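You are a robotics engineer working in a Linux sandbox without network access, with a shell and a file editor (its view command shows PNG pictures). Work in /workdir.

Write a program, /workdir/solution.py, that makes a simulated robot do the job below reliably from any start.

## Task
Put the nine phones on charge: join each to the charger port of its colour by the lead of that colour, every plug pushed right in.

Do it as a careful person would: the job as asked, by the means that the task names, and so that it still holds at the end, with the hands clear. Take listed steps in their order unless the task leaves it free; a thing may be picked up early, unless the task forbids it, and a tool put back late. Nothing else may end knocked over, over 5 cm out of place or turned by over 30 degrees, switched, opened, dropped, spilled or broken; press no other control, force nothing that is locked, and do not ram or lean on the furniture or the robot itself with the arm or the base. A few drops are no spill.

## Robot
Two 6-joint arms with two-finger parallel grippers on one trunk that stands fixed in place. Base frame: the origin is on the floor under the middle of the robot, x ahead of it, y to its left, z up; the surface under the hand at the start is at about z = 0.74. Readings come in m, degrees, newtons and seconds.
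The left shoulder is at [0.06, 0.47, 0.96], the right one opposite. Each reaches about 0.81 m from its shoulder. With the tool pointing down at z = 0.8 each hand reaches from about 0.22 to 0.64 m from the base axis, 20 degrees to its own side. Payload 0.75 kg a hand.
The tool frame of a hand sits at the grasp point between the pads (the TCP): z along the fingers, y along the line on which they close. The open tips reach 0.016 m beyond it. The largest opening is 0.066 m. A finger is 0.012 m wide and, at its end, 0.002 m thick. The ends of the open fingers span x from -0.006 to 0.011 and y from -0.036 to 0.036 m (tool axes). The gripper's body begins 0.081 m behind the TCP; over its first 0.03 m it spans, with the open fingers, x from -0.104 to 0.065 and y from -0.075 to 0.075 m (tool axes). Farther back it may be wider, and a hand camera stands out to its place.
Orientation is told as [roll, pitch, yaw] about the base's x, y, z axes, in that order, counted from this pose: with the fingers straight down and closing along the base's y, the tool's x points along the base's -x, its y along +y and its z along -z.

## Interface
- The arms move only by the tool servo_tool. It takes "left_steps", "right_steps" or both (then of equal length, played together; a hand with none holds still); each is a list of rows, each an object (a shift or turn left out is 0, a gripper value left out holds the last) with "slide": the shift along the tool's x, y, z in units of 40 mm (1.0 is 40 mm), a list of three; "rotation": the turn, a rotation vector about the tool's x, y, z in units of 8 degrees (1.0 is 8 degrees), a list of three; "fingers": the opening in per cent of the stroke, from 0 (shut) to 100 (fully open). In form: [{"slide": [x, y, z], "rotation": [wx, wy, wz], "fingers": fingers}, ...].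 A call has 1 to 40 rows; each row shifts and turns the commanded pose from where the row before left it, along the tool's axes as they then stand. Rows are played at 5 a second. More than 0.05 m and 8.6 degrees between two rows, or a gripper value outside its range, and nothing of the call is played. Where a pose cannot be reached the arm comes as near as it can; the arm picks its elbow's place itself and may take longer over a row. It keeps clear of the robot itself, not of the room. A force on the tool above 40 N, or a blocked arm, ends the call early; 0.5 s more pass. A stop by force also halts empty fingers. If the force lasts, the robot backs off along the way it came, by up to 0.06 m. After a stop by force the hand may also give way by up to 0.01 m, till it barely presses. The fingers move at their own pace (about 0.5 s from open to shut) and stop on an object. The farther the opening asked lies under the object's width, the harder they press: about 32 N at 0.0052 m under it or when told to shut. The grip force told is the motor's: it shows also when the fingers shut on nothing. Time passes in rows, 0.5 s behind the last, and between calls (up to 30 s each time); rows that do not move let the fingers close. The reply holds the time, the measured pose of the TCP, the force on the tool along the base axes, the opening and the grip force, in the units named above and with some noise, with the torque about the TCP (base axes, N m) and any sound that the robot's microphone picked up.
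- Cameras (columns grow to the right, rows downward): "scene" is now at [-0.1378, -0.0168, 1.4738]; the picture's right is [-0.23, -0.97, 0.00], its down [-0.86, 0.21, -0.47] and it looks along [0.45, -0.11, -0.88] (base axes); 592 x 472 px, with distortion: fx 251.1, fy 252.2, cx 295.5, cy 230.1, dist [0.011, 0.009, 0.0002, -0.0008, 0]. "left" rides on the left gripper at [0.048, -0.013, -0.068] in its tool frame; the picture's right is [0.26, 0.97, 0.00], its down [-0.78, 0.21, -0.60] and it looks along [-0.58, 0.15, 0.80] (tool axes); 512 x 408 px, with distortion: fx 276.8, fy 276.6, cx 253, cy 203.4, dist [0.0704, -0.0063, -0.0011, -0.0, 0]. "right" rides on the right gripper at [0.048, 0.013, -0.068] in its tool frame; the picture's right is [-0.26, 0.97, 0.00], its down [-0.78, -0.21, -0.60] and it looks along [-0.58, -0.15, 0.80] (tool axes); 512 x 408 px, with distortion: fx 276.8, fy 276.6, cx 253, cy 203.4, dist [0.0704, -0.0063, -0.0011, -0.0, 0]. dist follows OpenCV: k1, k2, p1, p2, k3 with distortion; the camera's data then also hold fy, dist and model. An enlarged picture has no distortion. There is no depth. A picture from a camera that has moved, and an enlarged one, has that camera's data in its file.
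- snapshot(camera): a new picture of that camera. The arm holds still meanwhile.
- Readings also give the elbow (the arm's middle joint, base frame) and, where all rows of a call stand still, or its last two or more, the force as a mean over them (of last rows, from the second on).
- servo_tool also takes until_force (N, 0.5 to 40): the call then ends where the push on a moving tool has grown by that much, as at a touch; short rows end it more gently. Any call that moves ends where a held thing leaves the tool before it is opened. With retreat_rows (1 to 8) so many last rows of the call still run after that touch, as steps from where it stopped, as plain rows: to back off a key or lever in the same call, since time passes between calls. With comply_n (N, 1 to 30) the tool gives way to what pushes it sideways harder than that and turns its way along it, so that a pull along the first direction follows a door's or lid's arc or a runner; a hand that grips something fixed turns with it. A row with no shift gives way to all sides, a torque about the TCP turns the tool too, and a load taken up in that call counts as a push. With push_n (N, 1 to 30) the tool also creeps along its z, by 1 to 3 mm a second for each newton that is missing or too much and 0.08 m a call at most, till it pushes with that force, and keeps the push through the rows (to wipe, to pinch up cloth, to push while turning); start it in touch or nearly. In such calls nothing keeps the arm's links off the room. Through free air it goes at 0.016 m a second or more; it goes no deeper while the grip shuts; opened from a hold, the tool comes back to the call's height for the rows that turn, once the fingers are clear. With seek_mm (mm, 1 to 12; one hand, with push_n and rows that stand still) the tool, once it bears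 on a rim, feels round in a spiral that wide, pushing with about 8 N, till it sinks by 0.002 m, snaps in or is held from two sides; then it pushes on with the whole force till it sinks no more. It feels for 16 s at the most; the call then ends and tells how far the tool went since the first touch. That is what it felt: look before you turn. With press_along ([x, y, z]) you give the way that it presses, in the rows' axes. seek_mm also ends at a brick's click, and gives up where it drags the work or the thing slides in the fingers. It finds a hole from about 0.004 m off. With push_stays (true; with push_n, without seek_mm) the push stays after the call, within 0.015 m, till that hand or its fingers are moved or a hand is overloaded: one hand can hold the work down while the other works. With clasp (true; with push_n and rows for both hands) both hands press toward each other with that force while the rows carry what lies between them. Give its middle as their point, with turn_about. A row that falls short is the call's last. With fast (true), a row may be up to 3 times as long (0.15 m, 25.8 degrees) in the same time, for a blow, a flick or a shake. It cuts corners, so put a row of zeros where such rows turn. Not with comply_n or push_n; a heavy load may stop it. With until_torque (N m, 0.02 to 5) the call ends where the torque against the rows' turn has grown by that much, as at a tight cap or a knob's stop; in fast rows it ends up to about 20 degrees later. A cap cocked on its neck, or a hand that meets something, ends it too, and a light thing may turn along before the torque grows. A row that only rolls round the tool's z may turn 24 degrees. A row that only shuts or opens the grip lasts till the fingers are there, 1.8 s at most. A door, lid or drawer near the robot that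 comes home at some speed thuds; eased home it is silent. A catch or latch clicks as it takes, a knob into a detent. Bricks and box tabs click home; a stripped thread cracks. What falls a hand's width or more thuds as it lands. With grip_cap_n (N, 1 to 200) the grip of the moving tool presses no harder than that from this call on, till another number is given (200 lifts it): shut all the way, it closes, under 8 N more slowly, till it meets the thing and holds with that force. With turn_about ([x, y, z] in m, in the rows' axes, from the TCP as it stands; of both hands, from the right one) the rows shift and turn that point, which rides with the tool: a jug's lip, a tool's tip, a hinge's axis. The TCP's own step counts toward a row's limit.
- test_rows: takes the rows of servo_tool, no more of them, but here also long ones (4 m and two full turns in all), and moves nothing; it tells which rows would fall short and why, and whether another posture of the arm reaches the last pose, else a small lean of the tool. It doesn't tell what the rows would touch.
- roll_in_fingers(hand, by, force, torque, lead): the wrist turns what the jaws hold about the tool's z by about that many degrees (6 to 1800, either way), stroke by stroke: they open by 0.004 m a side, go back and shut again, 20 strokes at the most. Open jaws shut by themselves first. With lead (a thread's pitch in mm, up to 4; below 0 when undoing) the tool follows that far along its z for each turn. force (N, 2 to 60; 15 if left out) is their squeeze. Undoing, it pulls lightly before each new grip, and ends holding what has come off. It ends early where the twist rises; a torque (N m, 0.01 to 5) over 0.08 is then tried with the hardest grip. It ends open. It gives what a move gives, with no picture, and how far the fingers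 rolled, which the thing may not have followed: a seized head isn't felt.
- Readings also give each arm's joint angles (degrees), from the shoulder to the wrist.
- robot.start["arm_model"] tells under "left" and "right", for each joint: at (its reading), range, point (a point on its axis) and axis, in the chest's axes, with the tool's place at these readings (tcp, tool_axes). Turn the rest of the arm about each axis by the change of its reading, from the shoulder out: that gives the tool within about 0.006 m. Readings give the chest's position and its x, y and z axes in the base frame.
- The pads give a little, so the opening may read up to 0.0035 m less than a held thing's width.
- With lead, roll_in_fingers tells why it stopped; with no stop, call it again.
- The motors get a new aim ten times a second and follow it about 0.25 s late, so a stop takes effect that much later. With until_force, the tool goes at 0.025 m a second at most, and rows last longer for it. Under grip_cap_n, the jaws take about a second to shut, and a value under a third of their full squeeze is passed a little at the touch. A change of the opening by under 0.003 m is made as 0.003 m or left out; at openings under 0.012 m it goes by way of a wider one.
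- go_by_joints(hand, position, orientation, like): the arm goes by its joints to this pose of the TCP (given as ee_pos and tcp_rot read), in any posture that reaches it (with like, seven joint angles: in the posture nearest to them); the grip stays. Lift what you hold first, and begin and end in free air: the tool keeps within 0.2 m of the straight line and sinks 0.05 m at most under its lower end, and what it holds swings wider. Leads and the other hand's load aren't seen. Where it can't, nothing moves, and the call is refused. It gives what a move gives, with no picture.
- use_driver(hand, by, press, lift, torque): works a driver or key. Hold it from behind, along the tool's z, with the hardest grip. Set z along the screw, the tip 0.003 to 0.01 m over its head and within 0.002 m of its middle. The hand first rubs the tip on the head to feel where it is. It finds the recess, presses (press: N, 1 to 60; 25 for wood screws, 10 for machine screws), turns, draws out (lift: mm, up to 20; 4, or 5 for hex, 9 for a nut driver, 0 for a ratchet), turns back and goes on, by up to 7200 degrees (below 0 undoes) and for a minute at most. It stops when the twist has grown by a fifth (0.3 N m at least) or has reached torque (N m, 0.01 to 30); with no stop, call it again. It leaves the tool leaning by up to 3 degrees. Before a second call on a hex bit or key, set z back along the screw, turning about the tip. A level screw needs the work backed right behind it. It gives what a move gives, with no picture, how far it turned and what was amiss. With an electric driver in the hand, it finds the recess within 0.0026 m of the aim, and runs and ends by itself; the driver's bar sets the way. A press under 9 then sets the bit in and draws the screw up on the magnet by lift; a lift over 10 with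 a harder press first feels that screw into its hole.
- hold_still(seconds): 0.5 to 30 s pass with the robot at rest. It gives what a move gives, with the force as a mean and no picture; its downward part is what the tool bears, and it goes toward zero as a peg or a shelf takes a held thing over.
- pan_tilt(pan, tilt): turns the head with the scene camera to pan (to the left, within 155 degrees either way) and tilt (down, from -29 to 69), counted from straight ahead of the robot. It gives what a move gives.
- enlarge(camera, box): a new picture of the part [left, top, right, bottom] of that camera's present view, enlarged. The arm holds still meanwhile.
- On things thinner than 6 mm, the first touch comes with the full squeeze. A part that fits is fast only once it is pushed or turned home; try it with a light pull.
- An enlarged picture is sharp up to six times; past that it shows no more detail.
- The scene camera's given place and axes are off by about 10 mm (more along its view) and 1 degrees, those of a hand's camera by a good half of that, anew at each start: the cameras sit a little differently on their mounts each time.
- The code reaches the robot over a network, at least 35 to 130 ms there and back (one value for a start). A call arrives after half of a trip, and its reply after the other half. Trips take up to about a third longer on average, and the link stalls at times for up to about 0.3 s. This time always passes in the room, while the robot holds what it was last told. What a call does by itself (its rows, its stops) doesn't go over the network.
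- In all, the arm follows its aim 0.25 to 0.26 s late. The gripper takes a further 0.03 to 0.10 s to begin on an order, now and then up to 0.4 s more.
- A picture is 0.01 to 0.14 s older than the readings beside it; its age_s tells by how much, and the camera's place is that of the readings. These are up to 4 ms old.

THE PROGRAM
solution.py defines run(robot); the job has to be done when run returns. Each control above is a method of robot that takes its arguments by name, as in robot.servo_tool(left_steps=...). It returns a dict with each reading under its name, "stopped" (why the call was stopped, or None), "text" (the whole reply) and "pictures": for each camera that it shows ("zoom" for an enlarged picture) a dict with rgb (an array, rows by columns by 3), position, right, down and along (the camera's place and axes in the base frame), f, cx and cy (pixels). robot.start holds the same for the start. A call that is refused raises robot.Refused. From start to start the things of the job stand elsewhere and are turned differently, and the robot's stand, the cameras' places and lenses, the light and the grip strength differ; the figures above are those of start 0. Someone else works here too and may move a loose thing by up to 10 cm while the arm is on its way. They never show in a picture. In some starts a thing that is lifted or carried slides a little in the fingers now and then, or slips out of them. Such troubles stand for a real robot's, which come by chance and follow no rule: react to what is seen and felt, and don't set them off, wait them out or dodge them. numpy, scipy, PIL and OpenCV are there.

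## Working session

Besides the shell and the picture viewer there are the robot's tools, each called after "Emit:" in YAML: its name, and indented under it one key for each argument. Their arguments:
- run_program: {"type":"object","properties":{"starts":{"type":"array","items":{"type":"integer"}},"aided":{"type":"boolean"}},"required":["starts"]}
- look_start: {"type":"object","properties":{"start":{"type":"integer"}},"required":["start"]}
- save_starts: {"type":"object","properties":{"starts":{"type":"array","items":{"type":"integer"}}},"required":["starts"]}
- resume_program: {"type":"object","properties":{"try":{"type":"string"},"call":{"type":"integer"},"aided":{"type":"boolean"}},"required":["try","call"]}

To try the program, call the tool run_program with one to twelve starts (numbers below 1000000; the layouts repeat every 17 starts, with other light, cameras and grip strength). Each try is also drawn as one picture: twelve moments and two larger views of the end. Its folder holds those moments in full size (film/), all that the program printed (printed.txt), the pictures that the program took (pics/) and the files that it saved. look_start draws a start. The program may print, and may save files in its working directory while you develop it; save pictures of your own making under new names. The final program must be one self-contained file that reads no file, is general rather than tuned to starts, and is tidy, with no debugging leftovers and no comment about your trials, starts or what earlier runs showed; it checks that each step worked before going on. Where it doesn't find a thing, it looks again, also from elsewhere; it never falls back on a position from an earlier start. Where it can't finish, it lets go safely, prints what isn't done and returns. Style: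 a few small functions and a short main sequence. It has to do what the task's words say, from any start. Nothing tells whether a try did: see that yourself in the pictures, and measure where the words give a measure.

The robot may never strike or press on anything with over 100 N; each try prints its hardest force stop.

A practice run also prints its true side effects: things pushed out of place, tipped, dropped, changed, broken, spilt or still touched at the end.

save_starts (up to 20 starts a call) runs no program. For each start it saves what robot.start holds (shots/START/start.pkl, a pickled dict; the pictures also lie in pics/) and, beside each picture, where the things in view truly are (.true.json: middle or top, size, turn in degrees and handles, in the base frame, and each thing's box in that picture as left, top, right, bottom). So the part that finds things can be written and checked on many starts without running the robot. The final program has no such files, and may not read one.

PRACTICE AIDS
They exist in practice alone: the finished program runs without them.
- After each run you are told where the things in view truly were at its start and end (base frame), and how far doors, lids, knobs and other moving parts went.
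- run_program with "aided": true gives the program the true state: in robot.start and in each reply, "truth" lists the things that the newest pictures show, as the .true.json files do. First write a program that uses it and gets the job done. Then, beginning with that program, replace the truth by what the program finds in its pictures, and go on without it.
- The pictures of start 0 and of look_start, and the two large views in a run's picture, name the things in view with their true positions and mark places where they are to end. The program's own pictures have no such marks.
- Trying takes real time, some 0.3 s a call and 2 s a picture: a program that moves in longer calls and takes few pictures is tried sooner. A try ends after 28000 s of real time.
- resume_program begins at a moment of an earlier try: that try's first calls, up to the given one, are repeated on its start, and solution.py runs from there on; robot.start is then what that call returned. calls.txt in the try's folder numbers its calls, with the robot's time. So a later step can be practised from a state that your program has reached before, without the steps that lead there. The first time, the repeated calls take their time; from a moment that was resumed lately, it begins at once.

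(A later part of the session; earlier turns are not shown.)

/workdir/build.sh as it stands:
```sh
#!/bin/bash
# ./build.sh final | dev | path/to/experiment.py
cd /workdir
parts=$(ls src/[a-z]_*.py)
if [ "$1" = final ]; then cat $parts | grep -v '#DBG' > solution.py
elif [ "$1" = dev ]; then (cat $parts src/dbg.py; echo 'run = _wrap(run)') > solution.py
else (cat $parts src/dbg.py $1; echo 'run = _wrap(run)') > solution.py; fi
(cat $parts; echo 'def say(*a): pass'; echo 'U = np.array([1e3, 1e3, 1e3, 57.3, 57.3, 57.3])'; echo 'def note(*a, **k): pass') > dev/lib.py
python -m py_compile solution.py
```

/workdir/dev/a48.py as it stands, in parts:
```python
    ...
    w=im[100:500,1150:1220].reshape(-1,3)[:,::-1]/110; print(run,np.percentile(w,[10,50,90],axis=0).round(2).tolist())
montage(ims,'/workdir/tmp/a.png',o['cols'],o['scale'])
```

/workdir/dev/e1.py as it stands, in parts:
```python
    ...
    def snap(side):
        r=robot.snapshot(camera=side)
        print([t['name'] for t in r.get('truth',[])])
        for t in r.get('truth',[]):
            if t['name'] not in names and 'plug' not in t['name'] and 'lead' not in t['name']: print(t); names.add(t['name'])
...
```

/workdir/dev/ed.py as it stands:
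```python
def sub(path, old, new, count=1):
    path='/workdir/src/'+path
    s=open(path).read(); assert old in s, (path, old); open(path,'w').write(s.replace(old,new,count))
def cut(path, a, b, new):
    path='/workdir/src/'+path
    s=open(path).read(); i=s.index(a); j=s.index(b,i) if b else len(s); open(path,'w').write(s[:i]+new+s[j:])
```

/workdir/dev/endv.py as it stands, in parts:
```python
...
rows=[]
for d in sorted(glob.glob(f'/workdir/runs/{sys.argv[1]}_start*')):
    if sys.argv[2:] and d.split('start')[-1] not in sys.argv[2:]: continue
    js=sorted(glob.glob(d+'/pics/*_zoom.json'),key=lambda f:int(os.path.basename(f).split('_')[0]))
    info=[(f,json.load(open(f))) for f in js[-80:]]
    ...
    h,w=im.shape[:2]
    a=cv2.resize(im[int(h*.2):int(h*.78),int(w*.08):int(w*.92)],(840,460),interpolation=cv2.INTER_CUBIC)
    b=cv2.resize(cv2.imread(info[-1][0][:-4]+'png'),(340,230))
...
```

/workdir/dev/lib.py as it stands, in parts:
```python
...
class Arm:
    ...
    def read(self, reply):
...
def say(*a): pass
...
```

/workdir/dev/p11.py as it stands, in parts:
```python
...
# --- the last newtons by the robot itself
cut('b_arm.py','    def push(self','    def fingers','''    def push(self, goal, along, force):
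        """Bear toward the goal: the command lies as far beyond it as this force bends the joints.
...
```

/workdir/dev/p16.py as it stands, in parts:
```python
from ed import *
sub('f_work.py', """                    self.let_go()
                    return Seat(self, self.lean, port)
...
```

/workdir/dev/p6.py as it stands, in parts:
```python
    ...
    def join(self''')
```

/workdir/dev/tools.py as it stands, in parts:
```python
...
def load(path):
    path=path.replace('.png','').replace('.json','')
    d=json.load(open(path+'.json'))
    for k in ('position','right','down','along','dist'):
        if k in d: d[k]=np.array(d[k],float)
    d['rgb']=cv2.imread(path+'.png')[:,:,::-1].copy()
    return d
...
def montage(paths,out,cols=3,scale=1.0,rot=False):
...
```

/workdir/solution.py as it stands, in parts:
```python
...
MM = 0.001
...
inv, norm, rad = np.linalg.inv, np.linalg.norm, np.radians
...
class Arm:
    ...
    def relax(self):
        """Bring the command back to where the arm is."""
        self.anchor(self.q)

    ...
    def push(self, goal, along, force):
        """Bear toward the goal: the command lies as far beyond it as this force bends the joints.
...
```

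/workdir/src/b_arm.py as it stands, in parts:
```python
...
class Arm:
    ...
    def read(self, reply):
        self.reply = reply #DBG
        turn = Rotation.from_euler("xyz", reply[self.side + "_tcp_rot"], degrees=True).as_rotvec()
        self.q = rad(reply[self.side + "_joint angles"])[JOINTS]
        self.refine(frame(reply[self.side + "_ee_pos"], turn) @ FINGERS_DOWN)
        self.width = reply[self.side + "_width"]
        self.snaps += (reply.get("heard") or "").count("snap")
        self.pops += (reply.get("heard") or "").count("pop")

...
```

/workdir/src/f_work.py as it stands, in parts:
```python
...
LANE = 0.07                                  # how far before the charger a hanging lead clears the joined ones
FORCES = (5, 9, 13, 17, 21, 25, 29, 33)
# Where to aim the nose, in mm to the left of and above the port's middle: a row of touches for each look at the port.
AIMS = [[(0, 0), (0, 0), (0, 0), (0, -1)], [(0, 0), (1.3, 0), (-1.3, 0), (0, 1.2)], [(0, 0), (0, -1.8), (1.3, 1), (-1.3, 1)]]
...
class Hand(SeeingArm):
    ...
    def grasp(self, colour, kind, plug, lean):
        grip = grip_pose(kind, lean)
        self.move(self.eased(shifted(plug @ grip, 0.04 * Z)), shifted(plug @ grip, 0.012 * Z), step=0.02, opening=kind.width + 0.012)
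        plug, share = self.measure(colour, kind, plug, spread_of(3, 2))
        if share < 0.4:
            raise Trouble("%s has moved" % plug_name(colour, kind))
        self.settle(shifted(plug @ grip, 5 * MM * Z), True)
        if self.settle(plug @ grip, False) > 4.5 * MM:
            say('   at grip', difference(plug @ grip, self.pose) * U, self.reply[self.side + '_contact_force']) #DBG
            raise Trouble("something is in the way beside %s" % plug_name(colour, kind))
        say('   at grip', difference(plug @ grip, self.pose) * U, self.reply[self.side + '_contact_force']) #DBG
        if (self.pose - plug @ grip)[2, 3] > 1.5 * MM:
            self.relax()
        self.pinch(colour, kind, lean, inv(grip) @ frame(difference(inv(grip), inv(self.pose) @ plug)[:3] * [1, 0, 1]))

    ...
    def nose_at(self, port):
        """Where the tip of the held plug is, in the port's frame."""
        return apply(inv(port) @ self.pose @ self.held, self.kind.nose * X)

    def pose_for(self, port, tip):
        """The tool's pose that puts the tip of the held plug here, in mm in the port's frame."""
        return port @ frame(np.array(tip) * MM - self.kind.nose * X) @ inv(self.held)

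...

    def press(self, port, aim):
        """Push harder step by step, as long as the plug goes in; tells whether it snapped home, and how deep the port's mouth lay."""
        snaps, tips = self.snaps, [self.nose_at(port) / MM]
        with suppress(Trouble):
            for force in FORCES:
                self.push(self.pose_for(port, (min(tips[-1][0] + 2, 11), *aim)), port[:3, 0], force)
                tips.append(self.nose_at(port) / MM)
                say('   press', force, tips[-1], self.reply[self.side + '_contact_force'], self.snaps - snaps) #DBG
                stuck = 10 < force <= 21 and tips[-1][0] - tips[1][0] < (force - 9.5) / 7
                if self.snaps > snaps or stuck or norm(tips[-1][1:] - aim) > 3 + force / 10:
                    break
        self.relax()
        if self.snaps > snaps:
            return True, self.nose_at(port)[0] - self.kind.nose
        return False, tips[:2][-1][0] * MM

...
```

View /workdir/tmp/end.png

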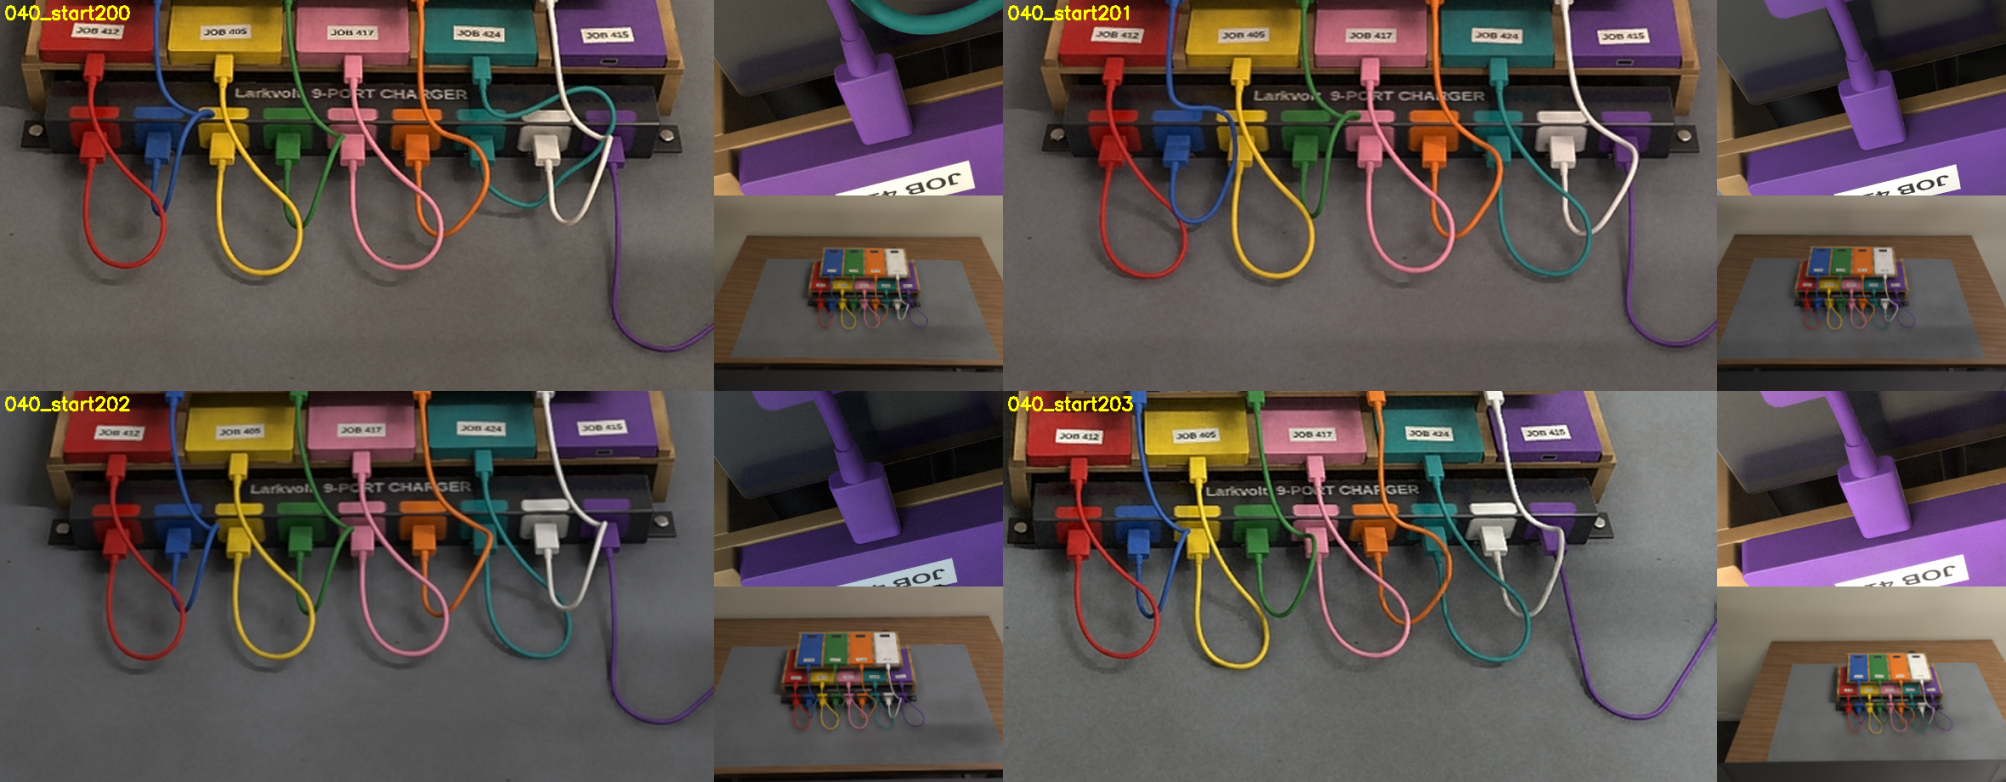

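Emit:
run_program:
  starts: [204,205,206,207]

```text
start 204: the program ran to its end; ended at 1164 s after 1065 calls; force stops 0; side effects: none; picture: runs/041_start204/film.png
truly, at the start (base frame, m): red charging lead middle [0.26, 0.075, 0.742]; red large plug middle [0.326, 0.123, 0.744], turned -69.0 degrees; red small plug middle [0.34, 0.083, 0.743], turned -69.0 degrees; blue charging lead middle [0.572, -0.361, 0.742]; blue large plug middle [0.65, -0.335, 0.744], turned -86.0 degrees; blue small plug middle [0.651, -0.377, 0.743], turned -86.0 degrees; yellow charging lead middle [0.312, 0.298, 0.742]; yellow large plug middle [0.392, 0.316, 0.744], turned -93.0 degrees; yellow small plug middle [0.388, 0.274, 0.743], turned -92.0 degrees; green charging lead middle [0.425, -0.475, 0.742]; green large plug middle [0.497, -0.435, 0.744], turned -76.0 degrees; green small plug middle [0.505, -0.476, 0.743], turned -76.0 degrees; pink charging lead middle [0.272, -0.255, 0.742]; pink large plug middle [0.347, -0.224, 0.744], turned -82.0 degrees; pink small plug middle [0.351, -0.266, 0.743], turned -82.0 degrees; orange charging lead middle [0.615, 0.234, 0.742]
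truly, at the end (base frame, m): red charging lead middle [0.422, 0.08, 0.772]; red large plug middle [0.47, 0.102, 0.762], turned -90.0 degrees; red small plug middle [0.51, 0.102, 0.797], turned -90.0 degrees; blue charging lead middle [0.454, 0.045, 0.791]; blue large plug middle [0.47, 0.059, 0.762], turned -90.0 degrees; blue small plug middle [0.55, 0.059, 0.835], turned -90.0 degrees; yellow charging lead middle [0.426, -0.005, 0.761]; yellow large plug middle [0.47, 0.016, 0.762], turned -90.0 degrees; yellow small plug middle [0.51, 0.016, 0.796], turned -90.0 degrees; green charging lead middle [0.452, -0.041, 0.794]; green large plug middle [0.47, -0.027, 0.762], turned -90.0 degrees; green small plug middle [0.55, -0.028, 0.835], turned -90.0 degrees; pink charging lead middle [0.422, -0.091, 0.77]; pink large plug middle [0.469, -0.07, 0.762], turned -91.0 degrees; pink small plug middle [0.51, -0.07, 0.797], turned -90.0 degrees; orange charging lead middle [0.451, -0.129, 0.791]

start 205: the program ran to its end; ended at 1287 s after 1170 calls; force stops 0; side effects: none; picture: runs/041_start205/film.png
truly, at the start (base frame, m): red charging lead middle [0.256, 0.225, 0.742]; red large plug middle [0.336, 0.243, 0.744], turned -92.0 degrees; red small plug middle [0.332, 0.201, 0.743], turned -92.0 degrees; blue charging lead middle [0.425, -0.268, 0.742]; blue large plug middle [0.484, -0.236, 0.744], turned -74.0 degrees; blue small plug middle [0.493, -0.277, 0.743], turned -74.0 degrees; yellow charging lead middle [0.317, 0.405, 0.742]; yellow large plug middle [0.392, 0.438, 0.744], turned -81.0 degrees; yellow small plug middle [0.397, 0.396, 0.743], turned -81.0 degrees; green charging lead middle [0.449, -0.407, 0.742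]; green large plug middle [0.523, -0.372, 0.744], turned -79.0 degrees; green small plug middle [0.529, -0.414, 0.743], turned -79.0 degrees; pink charging lead middle [0.307, -0.14, 0.742]; pink large plug middle [0.385, -0.114, 0.744], turned -86.0 degrees; pink small plug middle [0.385, -0.156, 0.743], turned -86.0 degrees; orange charging lead middle [0.603, 0.286, 0.742]
truly, at the end (base frame, m): red charging lead middle [0.427, 0.18, 0.761]; red large plug middle [0.468, 0.202, 0.762], turned -90.0 degrees; red small plug middle [0.51, 0.202, 0.796], turned -90.0 degrees; blue charging lead middle [0.454, 0.158, 0.797]; blue large plug middle [0.469, 0.159, 0.762], turned -90.0 degrees; yellow charging lead middle [0.421, 0.096, 0.772]; yellow large plug middle [0.47, 0.116, 0.762], turned -90.0 degrees; yellow small plug middle [0.51, 0.115, 0.797], turned -90.0 degrees; green charging lead middle [0.457, 0.06, 0.8]; green large plug middle [0.47, 0.073, 0.762], turned -90.0 degrees; green small plug middle [0.55, 0.073, 0.835], turned -90.0 degrees; pink charging lead middle [0.421, 0.009, 0.771]; pink large plug middle [0.47, 0.03, 0.762], turned -90.0 degrees; pink small plug middle [0.51, 0.03, 0.797], turned -90.0 degrees; orange charging lead middle [0.453, -0.024, 0.794]; orange large plug middle [0.47, -0.013, 0.762], turned -90.0 degrees

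start 206: the program ran to its end; ended at 1065 s after 968 calls; force stops 0; side effects: none; picture: runs/041_start206/film.png
truly, at the start (base frame, m): red charging lead middle [0.239, 0.317, 0.742]; red large plug middle [0.319, 0.299, 0.744], turned -118.0 degrees; red small plug middle [0.297, 0.263, 0.743], turned -118.0 degrees; blue charging lead middle [0.498, -0.336, 0.742]; blue large plug middle [0.567, -0.292, 0.744], turned -72.0 degrees; blue small plug middle [0.577, -0.333, 0.743], turned -72.0 degrees; yellow charging lead middle [0.308, 0.342, 0.742]; yellow large plug middle [0.384, 0.359, 0.744], turned -84.0 degrees; yellow small plug middle [0.386, 0.317, 0.743], turned -84.0 degrees; green charging lead middle [0.482, -0.458, 0.742]; green large plug middle [0.556, -0.422, 0.744], turned -79.0 degrees; green small plug middle [0.562, -0.464, 0.743], turned -79.0 degrees; pink charging lead middle [0.236, -0.226, 0.742]; pink large plug middle [0.302, -0.179, 0.744], turned -69.0 degrees; pink small plug middle [0.315, -0.219, 0.743], turned -69.0 degrees; orange charging lead middle [0.409, 0.281, 0.742]
truly, at the end (base frame, m): red charging lead middle [0.371, 0.131, 0.773]; red large plug middle [0.419, 0.152, 0.762], turned -90.0 degrees; red small plug middle [0.46, 0.152, 0.797], turned -90.0 degrees; blue charging lead middle [0.406, 0.094, 0.793]; blue large plug middle [0.42, 0.109, 0.762], turned -90.0 degrees; blue small plug middle [0.5, 0.109, 0.835], turned -90.0 degrees; yellow charging lead middle [0.367, 0.056, 0.771]; yellow large plug middle [0.42, 0.066, 0.762], turned -90.0 degrees; yellow small plug middle [0.46, 0.066, 0.796], turned -90.0 degrees; green charging lead middle [0.405, 0.009,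 0.791]; green large plug middle [0.42, 0.023, 0.762], turned -90.0 degrees; green small plug middle [0.5, 0.023, 0.835], turned -90.0 degrees; pink charging lead middle [0.372, -0.042, 0.771]; pink large plug middle [0.42, -0.02, 0.762], turned -90.0 degrees; pink small plug middle [0.46, -0.021, 0.797], turned -90.0 degrees; orange charging lead middle [0.404, -0.078, 0.789]

start 207: the program ran to its end; ended at 1063 s after 1004 calls; force stops 0; side effects: none; picture: runs/041_start207/film.png
truly, at the start (base frame, m): red charging lead middle [0.35, 0.196, 0.742]; red large plug middle [0.43, 0.214, 0.744], turned -92.0 degrees; red small plug middle [0.426, 0.172, 0.743], turned -92.0 degrees; blue charging lead middle [0.427, -0.263, 0.742]; blue large plug middle [0.508, -0.272, 0.744], turned -111.0 degrees; blue small plug middle [0.491, -0.311, 0.743], turned -111.0 degrees; yellow charging lead middle [0.363, 0.412, 0.742]; yellow large plug middle [0.445, 0.414, 0.744], turned -103.0 degrees; yellow small plug middle [0.433, 0.374, 0.743], turned -103.0 degrees; green charging lead middle [0.589, -0.352, 0.742]; green large plug middle [0.67, -0.367, 0.744], turned -115.0 degrees; green small plug middle [0.65, -0.404, 0.743], turned -115.0 degrees; pink charging lead middle [0.292, -0.208, 0.742]; pink large plug middle [0.345, -0.145, 0.744], turned -55.0 degrees; pink small plug middle [0.367, -0.181, 0.743], turned -55.0 degrees; orange charging lead middle [0.514, 0.304, 0.742]
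truly, at the end (base frame, m): red charging lead middle [0.421, 0.181, 0.774]; red large plug middle [0.469, 0.202, 0.762], turned -90.0 degrees; red small plug middle [0.51, 0.202, 0.797], turned -90.0 degrees; blue charging lead middle [0.454, 0.146, 0.794]; blue large plug middle [0.469, 0.159, 0.762], turned -90.0 degrees; yellow charging lead middle [0.421, 0.096, 0.772]; yellow large plug middle [0.469, 0.116, 0.762], turned -90.0 degrees; green charging lead middle [0.456, 0.058, 0.792]; green large plug middle [0.469, 0.073, 0.762], turned -90.0 degrees; pink charging lead middle [0.422, 0.008, 0.772]; pink large plug middle [0.47, 0.03, 0.762], turned -90.0 degrees; pink small plug middle [0.51, 0.03, 0.797], turned -90.0 degrees; orange charging lead middle [0.455, -0.028, 0.79]; orange large plug middle [0.47, -0.013, 0.762], turned -90.0 degrees; orange small plug middle [0.55, -0.013, 0.835], turned -90.0 degrees; teal charging lead middle [0.422, -0.067, 0.767]
```

```bash
cd /workdir; for d in runs/041_start*; do echo "== $d: $(cat $d/printed.txt | tr '\n' ' ')"; done; cd dev; sed -i 's/im\[int(h\*.2):int(h\*.78),int(w\*.08):int(w\*.92)\]/im[int(h*.08):int(h*.68),int(w*.03):int(w*.97)]/' endv.py; python endv.py 041
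```

```text
== runs/041_start204: 
== runs/041_start205: 
== runs/041_start206: 
== runs/041_start207: 
```

```bash
cd /workdir/dev; cat > verv.py <<'EOF'
"""verv.py RUN_startN ... : the last hand picture before each survey, if it was taken at a port"""
import sys, glob, json, cv2, numpy as np, os
from tools import montage
ims=[]
for r in sys.argv[1:]:
    d='/workdir/runs/'+r
    js=sorted(glob.glob(d+'/pics/*_zoom.json'),key=lambda f:int(os.path.basename(f).split('_')[0]))
    info=[(f,json.load(open(f))) for f in js]
    for i,(f,j) in enumerate(info):
        if j['position'][2]<1.3 and (i==len(info)-1 or all(x['position'][2]>1.3 for _,x in info[i+1:i+4])):
            im=cv2.imread(f[:-4]+'png')
            if j['position'][2]>0.80 and abs(j['position'][1])<.33 and j['f']>1000:
                im=cv2.resize(im,(400,319)); cv2.putText(im,r[-3:]+' '+os.path.basename(f)[:-10],(4,20),0,.6,(0,255,255),2); ims.append(im)
montage(ims,'/workdir/tmp/a.png',5,1); print(len(ims))
EOF
python verv.py 041_start205
```

```text
1
```

View /workdir/tmp/end.png

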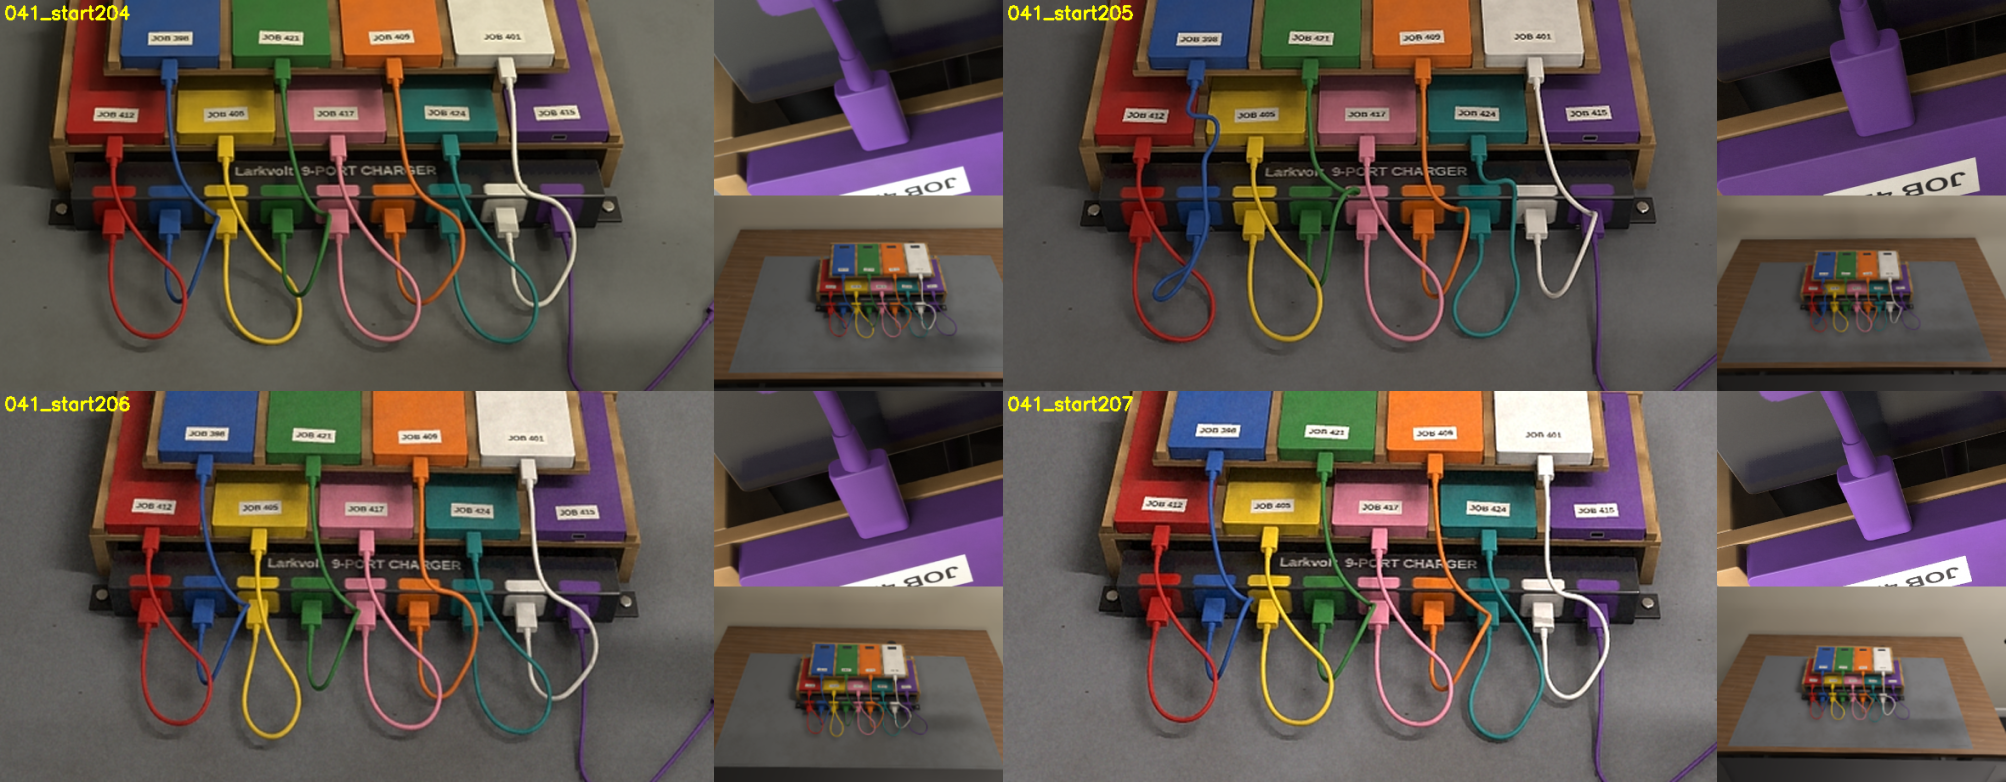

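```bash
cd /workdir/dev; sed -i "s/if j\['position'\]\[2\]>0.80 and abs(j\['position'\]\[1\])<.33 and j\['f'\]>1000:/if j['position'][2]>0.835 and abs(j['position'][1])<.28 and j['position'][0]>.33:/" verv.py; python verv.py 041_start205
```

```text
19
```

View /workdir/tmp/a.png

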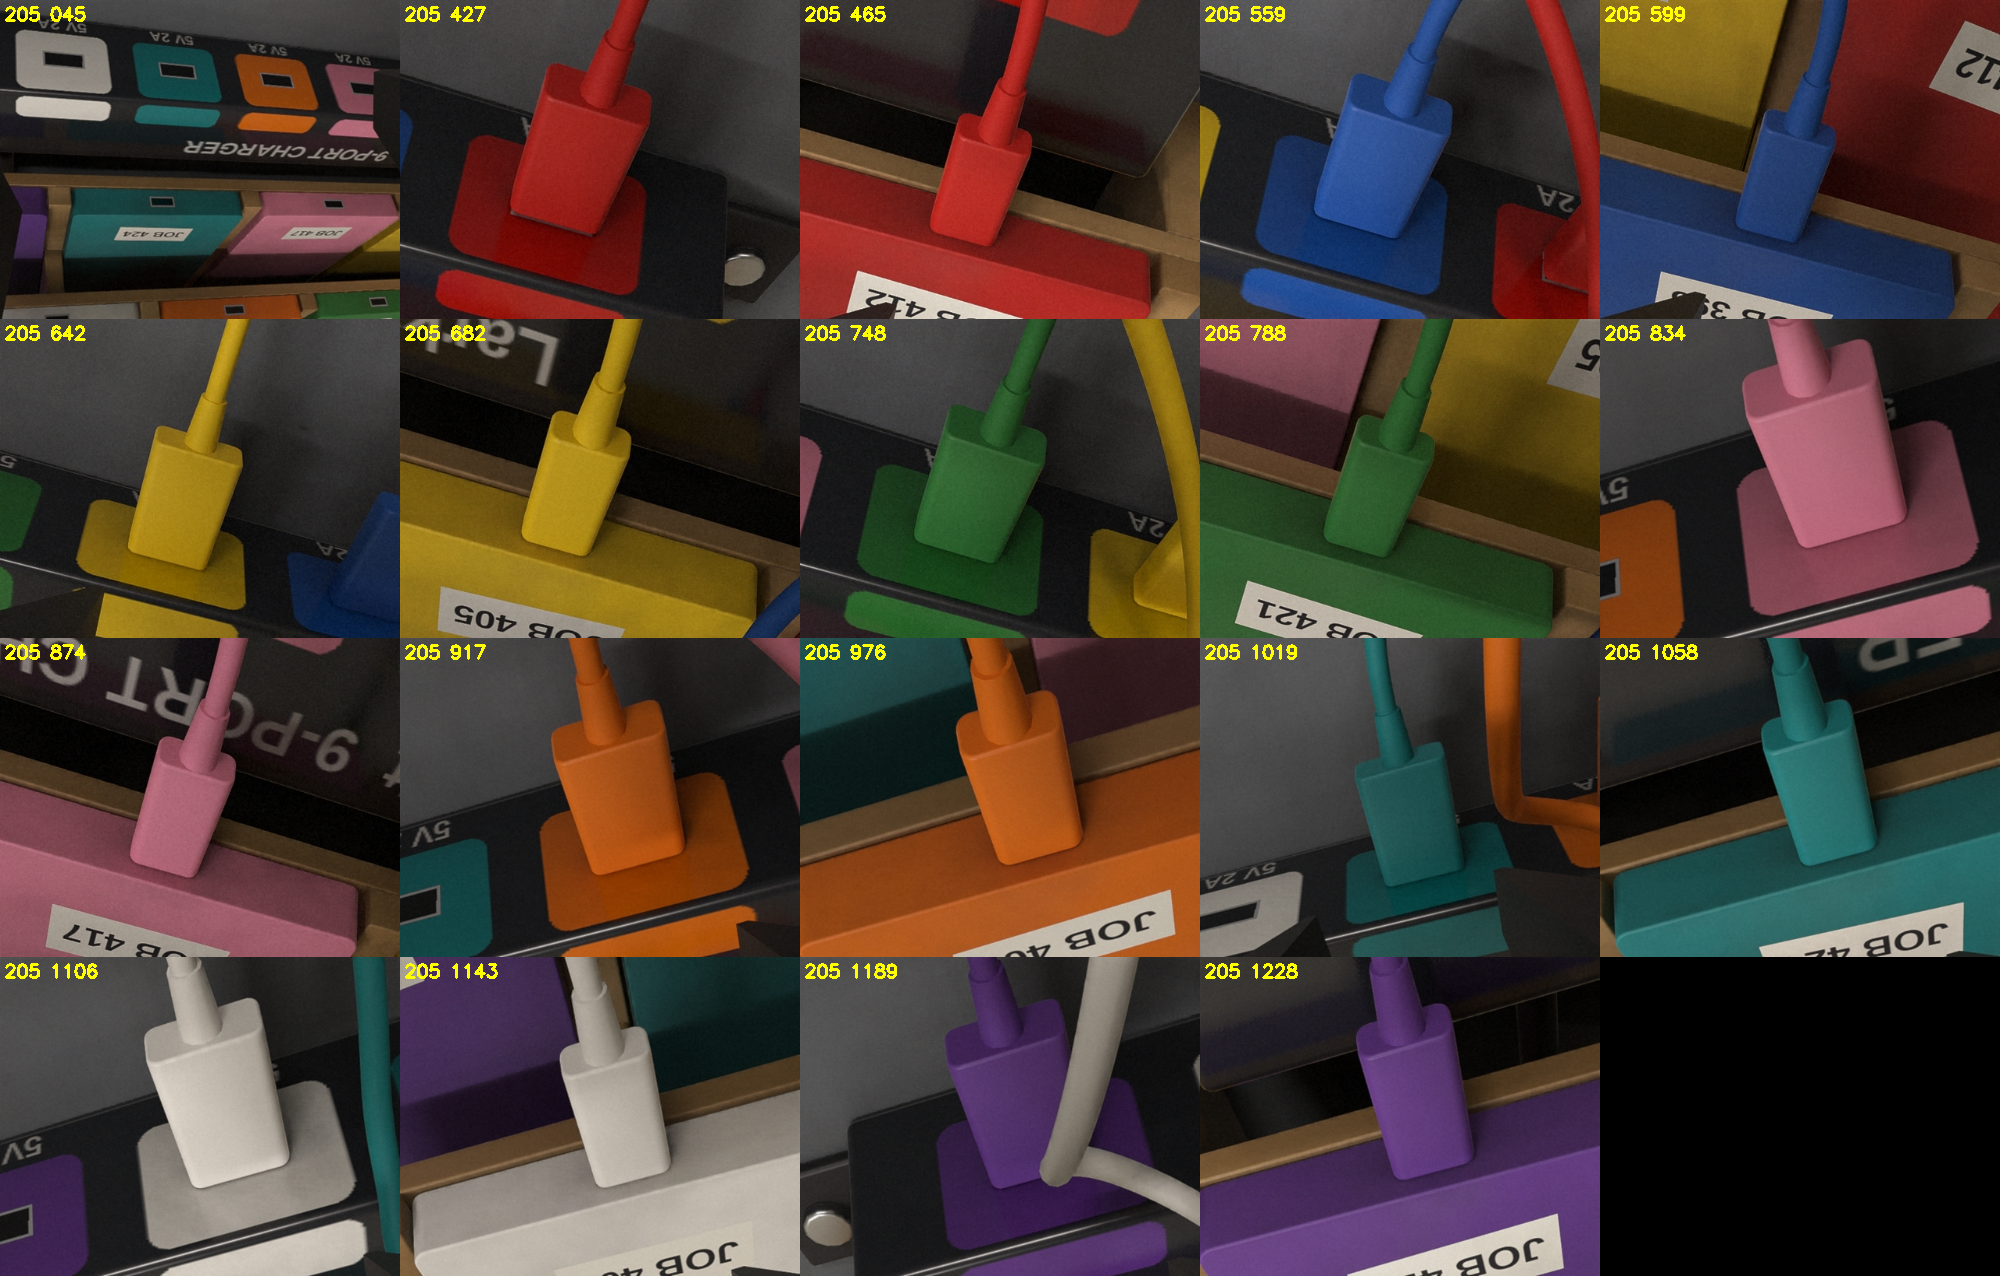

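```bash
cd /workdir; python - <<'EOF'
import json
t=json.load(open('shots/0/pics/000_scene.true.json'))
print(t['things'][1])
EOF
cat > dev/a51.py <<'EOF'
import re,glob,sys,numpy as np
def arr(s): return np.array(s.split(),float)
rows=[]
for r in sys.argv[1:]:
  for f in sorted(glob.glob(f'/workdir/runs/{r}_start*/log.txt')):
    L=open(f).read().split('\n'); n=0
    for i,l in enumerate(L):
        m=re.match(r'(\d+) +IN \[(.*?)\]',l)
        if m:
            p=[re.match(r'\d+ +press (\d+) \[(.*?)\] \[(.*?)\]',x) for x in L[max(0,i-4):i]]; p=[x for x in p if x]
            v=[re.match(r'\d+ +fit (\S+) \[(.*?)\]',x) for x in L[i:i+4]]; v=[x for x in v if x][0]
            rows.append((f.split('/')[3],int(m[1]),int(p[-1][1]),arr(p[-2][2])[0],arr(p[-1][2]),arr(m[2]),arr(v[2])[0],arr(p[-1][3].replace(',',' '))))
np.set_printoptions(precision=2,suppress=True)
big=[r for r in rows if r[4][0]>7.6]
d=np.array([r[5][0]-r[4][0] for r in big]); print(len(big),'relax dx',np.percentile(d,[0,2,10,50,90,100]))
import collections; print(collections.Counter(r[2] for r in big), collections.Counter(r[2] for r in rows if r[4][0]<=7.6))
for r in sorted(big,key=lambda r:r[5][0]-r[4][0])[:14]: print(*r)
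EOF
python dev/a51.py 036 037 038
```

```text
{'name': 'red large plug', 'centre': [0.326, 0.123, 0.744], 'size': [0.016, 0.008, 0.039], 'yaw': -69.0, 'tilt': 90, 'foot_top_z': [0.74, 0.748], 'box': [217, 215, 225, 224]}
113 relax dx [-1.09 -0.79 -0.51 -0.17  0.09  1.43]
Counter({21: 83, 25: 16, 17: 12, 29: 2}) Counter({21: 80, 17: 18, 25: 2})
038_start103 761 25 4.19 [ 7.64 -0.43 -0.43] [ 6.55 -0.58  0.46] -0.51 [-31.8  11.4  -0.6]
038_start103 458 21 4.57 [ 8.11 -0.92  1.32] [ 7.05 -0.3   1.63] -1.45 [-24.6   4.4  -0.2]
038_start104 1189 21 5.02 [ 9.76  0.22 -0.23] [ 8.94 -0.63 -0.2 ] -0.32 [-22.6   6.5  -1.5]
038_start104 537 21 4.82 [ 9.   -0.02 -0.19] [ 8.32 -0.5   0.42] -1.15 [-23.4   8.   -1.1]
037_start115 555 21 4.08 [ 7.9  -0.92  2.72] [ 7.27 -0.22  2.25] -1.26 [-27.4  13.2   0. ]
037_start118 410 25 7.25 [ 9.82 -0.94 -0.73] [ 9.2  -0.17 -0.88] -0.63 [-25.6 -12.    2.6]
038_start103 419 25 5.46 [ 9.87 -0.72 -1.24] [ 9.25 -0.76 -0.73] -0.11 [-29.6   7.9   1.2]
038_start104 623 21 6.04 [10.72 -1.35 -1.02] [10.14 -0.01 -0.74] 0.04 [-22.1  -9.9   0. ]
038_start104 997 21 4.89 [ 9.15 -0.85 -0.38] [ 8.61 -0.12 -0.44] -0.66 [-18.7  -3.2   0.6]
038_start103 710 25 6.19 [10.24 -0.78 -0.74] [ 9.71 -0.88 -0.44] -0.26 [-27.3   9.3   2.7]
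036_start96 406 25 3.55 [ 7.97 -0.12  0.56] [ 7.46 -0.72  0.77] -1.04 [-23.    3.7   2. ]
037_start118 324 21 7.25 [11.6  -1.35 -1.06] [11.09 -0.44 -1.11] -0.95 [-26.  -12.1  -0.8]
036_start96 1181 21 4.07 [ 7.62  0.55 -0.21] [ 7.12  0.21 -0.01] -0.8 [-23.4  -5.6   1.4]
038_start104 912 21 5.68 [ 9.63 -1.11 -0.64] [ 9.14  0.03 -0.75] -0.4 [-19.3  -5.   -0.4]
```

```bash
cd /workdir; grep -h -E 'press (25|29|33)' runs/03[6789]_start*/log.txt | python -c "
import sys,re,numpy as np
F={}
for l in sys.stdin:
    m=re.match(r'\d+ +press (\d+) \[(.*?)\] \[(.*?)\]',l); F.setdefault(m[1],[]).append(np.linalg.norm(np.array(m[3].split(','),float)))
for k,v in F.items(): print(k,len(v),np.percentile(v,[0,50,90,100]).round(1))"
grep -h -E 'press 21' runs/03[6789]_start*/log.txt | python -c "
import sys,re,numpy as np
v=[np.linalg.norm(np.array(re.match(r'\d+ +press (\d+) \[(.*?)\] \[(.*?)\]',l)[3].split(','),float)) for l in sys.stdin]; print(21,len(v),np.percentile(v,[0,50,90,100]).round(1))"
grep -h -B1 -E 'press (25|29|33)' runs/03[678]_start*/log.txt | grep TEXT | cut -c1-260 | sed -E 's/^[0-9]+ +TEXT [0-9.]+//' | sed -E 's/[0-9.]+/N/g' | sort | uniq -c
cd dev; cat > p19.py <<'EOF'
from ed import *
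cut('f_work.py', "    def press(self", "        self.relax()\n        if self.snaps > snaps:", '''    def bear(self, port, aim, force):
        """Push the held plug on toward the back of its port; returns where its tip then is, in mm."""
        self.push(self.pose_for(port, (min(self.nose_at(port)[0] / MM + 2, 11), *aim)), port[:3, 0], force)
        say('   press', force, self.nose_at(port) / MM, self.reply[self.side + '_contact_force'], self.snaps) #DBG
        return self.nose_at(port) / MM

    def press(self, port, aim):
        """Push harder step by step, as long as the plug goes in; tells whether it snapped home, and how deep the port's mouth lay.

        A plug may latch a little short of its stop, so one more push follows the snap."""
        snaps, tips = self.snaps, [self.nose_at(port) / MM]
        with suppress(Trouble):
            for force in FORCES:
                tips.append(self.bear(port, aim, force))
                stuck = 10 < force <= 21 and tips[-1][0] - tips[1][0] < (force - 9.5) / 7
                if self.snaps > snaps or stuck or norm(tips[-1][1:] - aim) > 3 + force / 10:
                    break
            if self.snaps > snaps:
                self.bear(port, aim, force + 4 * (force <= 21))
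''')
EOF
python p19.py; cd ..; ./build.sh dev; sed -n '/def bear(/,/def deepen/p' solution.py
```

```text
25 21 [23.4 29.9 34.8 37.2]
29 3 [ 1.5 36.  38.  38.5]
33 1 [38.8 38.8 38.8 38.8]
21 202 [ 8.5 24.1 29.5 35.5]
     19  heard: snap
      1  heard: snap | stopped in row N (right hand): the force on the tool passed its limit at N N (the readings are from after the stop); the commanded pose is now the measured one
      1  heard: snap, pop
    def bear(self, port, aim, force):
        """Push the held plug on toward the back of its port; returns where its tip then is, in mm."""
        self.push(self.pose_for(port, (min(self.nose_at(port)[0] / MM + 2, 11), *aim)), port[:3, 0], force)
        say('   press', force, self.nose_at(port) / MM, self.reply[self.side + '_contact_force'], self.snaps) #DBG
        return self.nose_at(port) / MM

    def press(self, port, aim):
        """Push harder step by step, as long as the plug goes in; tells whether it snapped home, and how deep the port's mouth lay.

        A plug may latch a little short of its stop, so one more push follows the snap."""
        snaps, tips = self.snaps, [self.nose_at(port) / MM]
        with suppress(Trouble):
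            for force in FORCES:
                tips.append(self.bear(port, aim, force))
                stuck = 10 < force <= 21 and tips[-1][0] - tips[1][0] < (force - 9.5) / 7
                if self.snaps > snaps or stuck or norm(tips[-1][1:] - aim) > 3 + force / 10:
                    break
            if self.snaps > snaps:
                self.bear(port, aim, force + 4 * (force <= 21))
        self.relax()
        if self.snaps > snaps:
            return True, self.nose_at(port)[0] - self.kind.nose
        return False, tips[:2][-1][0] * MM

    def deepen(self, port, depth):
```

```bash
cd /workdir; python - <<'EOF'
import re,glob,numpy as np
for f in sorted(glob.glob('/workdir/runs/03[6789]_start*/log.txt')):
    P=[re.match(r'(\d+) +press (\d+) \[(.*?)\] \[(.*?)\] (\S+)',l) for l in open(f)]; P=[p for p in P if p]
    for i,p in enumerate(P):
        if p[2]=='25':
            seq=[P[i-2],P[i-1],p]+[q for q in P[i+1:i+3] if int(q[2])>25][:2]
            print(f.split('/')[3],p[1],' | '.join('%s: x%.1f F%.0f'%(q[2],float(q[3].split()[0]),np.linalg.norm(np.array(q[4].split(','),float))) for q in seq))
EOF
grep -h -A6 'snap | stopped' runs/03[678]_start*/log.txt | cut -c1-150
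```

```text
036_start100 1180 17: x4.5 F21 | 21: x6.8 F18 | 25: x10.0 F28
036_start95 457 17: x4.5 F20 | 21: x7.2 F18 | 25: x9.7 F29
036_start95 664 17: x4.4 F15 | 21: x5.2 F27 | 25: x9.6 F35
036_start95 757 17: x4.0 F26 | 21: x5.1 F29 | 25: x9.3 F35
036_start95 797 17: x1.5 F19 | 21: x3.3 F29 | 25: x7.1 F36
036_start95 843 17: x3.8 F25 | 21: x4.5 F22 | 25: x8.5 F29
036_start95 891 17: x2.6 F25 | 21: x3.1 F31 | 25: x6.3 F34
036_start96 405 17: x1.1 F23 | 21: x3.5 F22 | 25: x8.0 F23
036_start96 490 17: x4.1 F21 | 21: x4.7 F23 | 25: x9.3 F29
036_start99 377 17: x5.0 F24 | 21: x7.3 F19 | 25: x10.1 F31
037_start115 433 17: x4.7 F20 | 21: x5.6 F23 | 25: x10.3 F28
037_start115 775 17: x4.8 F23 | 21: x5.4 F25 | 25: x9.6 F29
037_start118 409 17: x5.0 F19 | 21: x7.2 F19 | 25: x9.8 F28
038_start103 259 17: x4.4 F18 | 21: x5.5 F24 | 25: x10.1 F30
038_start103 418 17: x4.8 F19 | 21: x5.5 F26 | 25: x9.9 F31
038_start103 709 17: x5.0 F22 | 21: x6.2 F17 | 25: x10.2 F29
038_start103 760 17: x3.8 F14 | 21: x4.2 F27 | 25: x7.6 F34
038_start103 807 17: x7.2 F25 | 21: x7.8 F21 | 25: x13.2 F37
038_start104 1230 17: x2.5 F23 | 21: x3.5 F24 | 25: x4.3 F25 | 29: x8.2 F36 | 33: x8.4 F39
038_start110 701 17: x2.7 F23 | 21: x3.9 F30 | 25: x4.1 F33 | 29: x8.1 F1
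038_start110 902 17: x3.6 F23 | 21: x4.8 F31 | 25: x5.1 F31 | 29: x9.7 F39
702   TEXT 856.4 heard: snap | stopped in row 5 (right hand): the force on the tool passed its limit at 40 N (the readings are from after the stop); t
702    press 29 [ 8.13  0.23 -1.06] [0.4, -0.2, 1.4] 1
703    IN [ 8.03  0.19 -0.96] [-0.3 -1. ] 1.5
706    fit 1.0 [-1.37 -0.04  1.04 -0.54 -1.83 -0.36]
706 === JOIN green 662.8 859.9
713 locate white {'large plug': (array([-56.11, -90.14]), -6), 'small plug': (array([ -84.4 , -167.96]), -30)}
713 relay white [-0.1   0.06] 1.6 large plug  [-56.11 -90.14] -6 -> [ 240. -285.] 0
```

```bash
cd /workdir/dev; cat > p20.py <<'EOF'
from ed import *
sub('b_arm.py', """        self.width = reply[self.side + "_width"]
""", """        self.width, self.load = reply[self.side + "_width"], norm(reply[self.side + "_contact_force"])
""")
sub('f_work.py', """            if self.snaps > snaps:
                self.bear(port, aim, force + 4 * (force <= 21))
""", """            if self.snaps > snaps and self.load < FIRM:
                self.bear(port, aim, force + 4 * (force <= 21))
""")
sub('f_work.py', "A plug may latch a little short of its stop, so one more push follows the snap.", "A plug may latch a little short of its stop, so a snap under a light push is followed by a firmer one.")
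sub('f_work.py', "FORCES = (5, 9, 13, 17, 21, 25, 29, 33)\n", "FORCES = (5, 9, 13, 17, 21, 25, 29, 33)      # the steps of a push, in N\nFIRM = 29                                    # a reading of so many N drives a plug to its stop\n")
EOF
python p20.py; cd ..; ./build.sh dev
```

```text
(no output)
```

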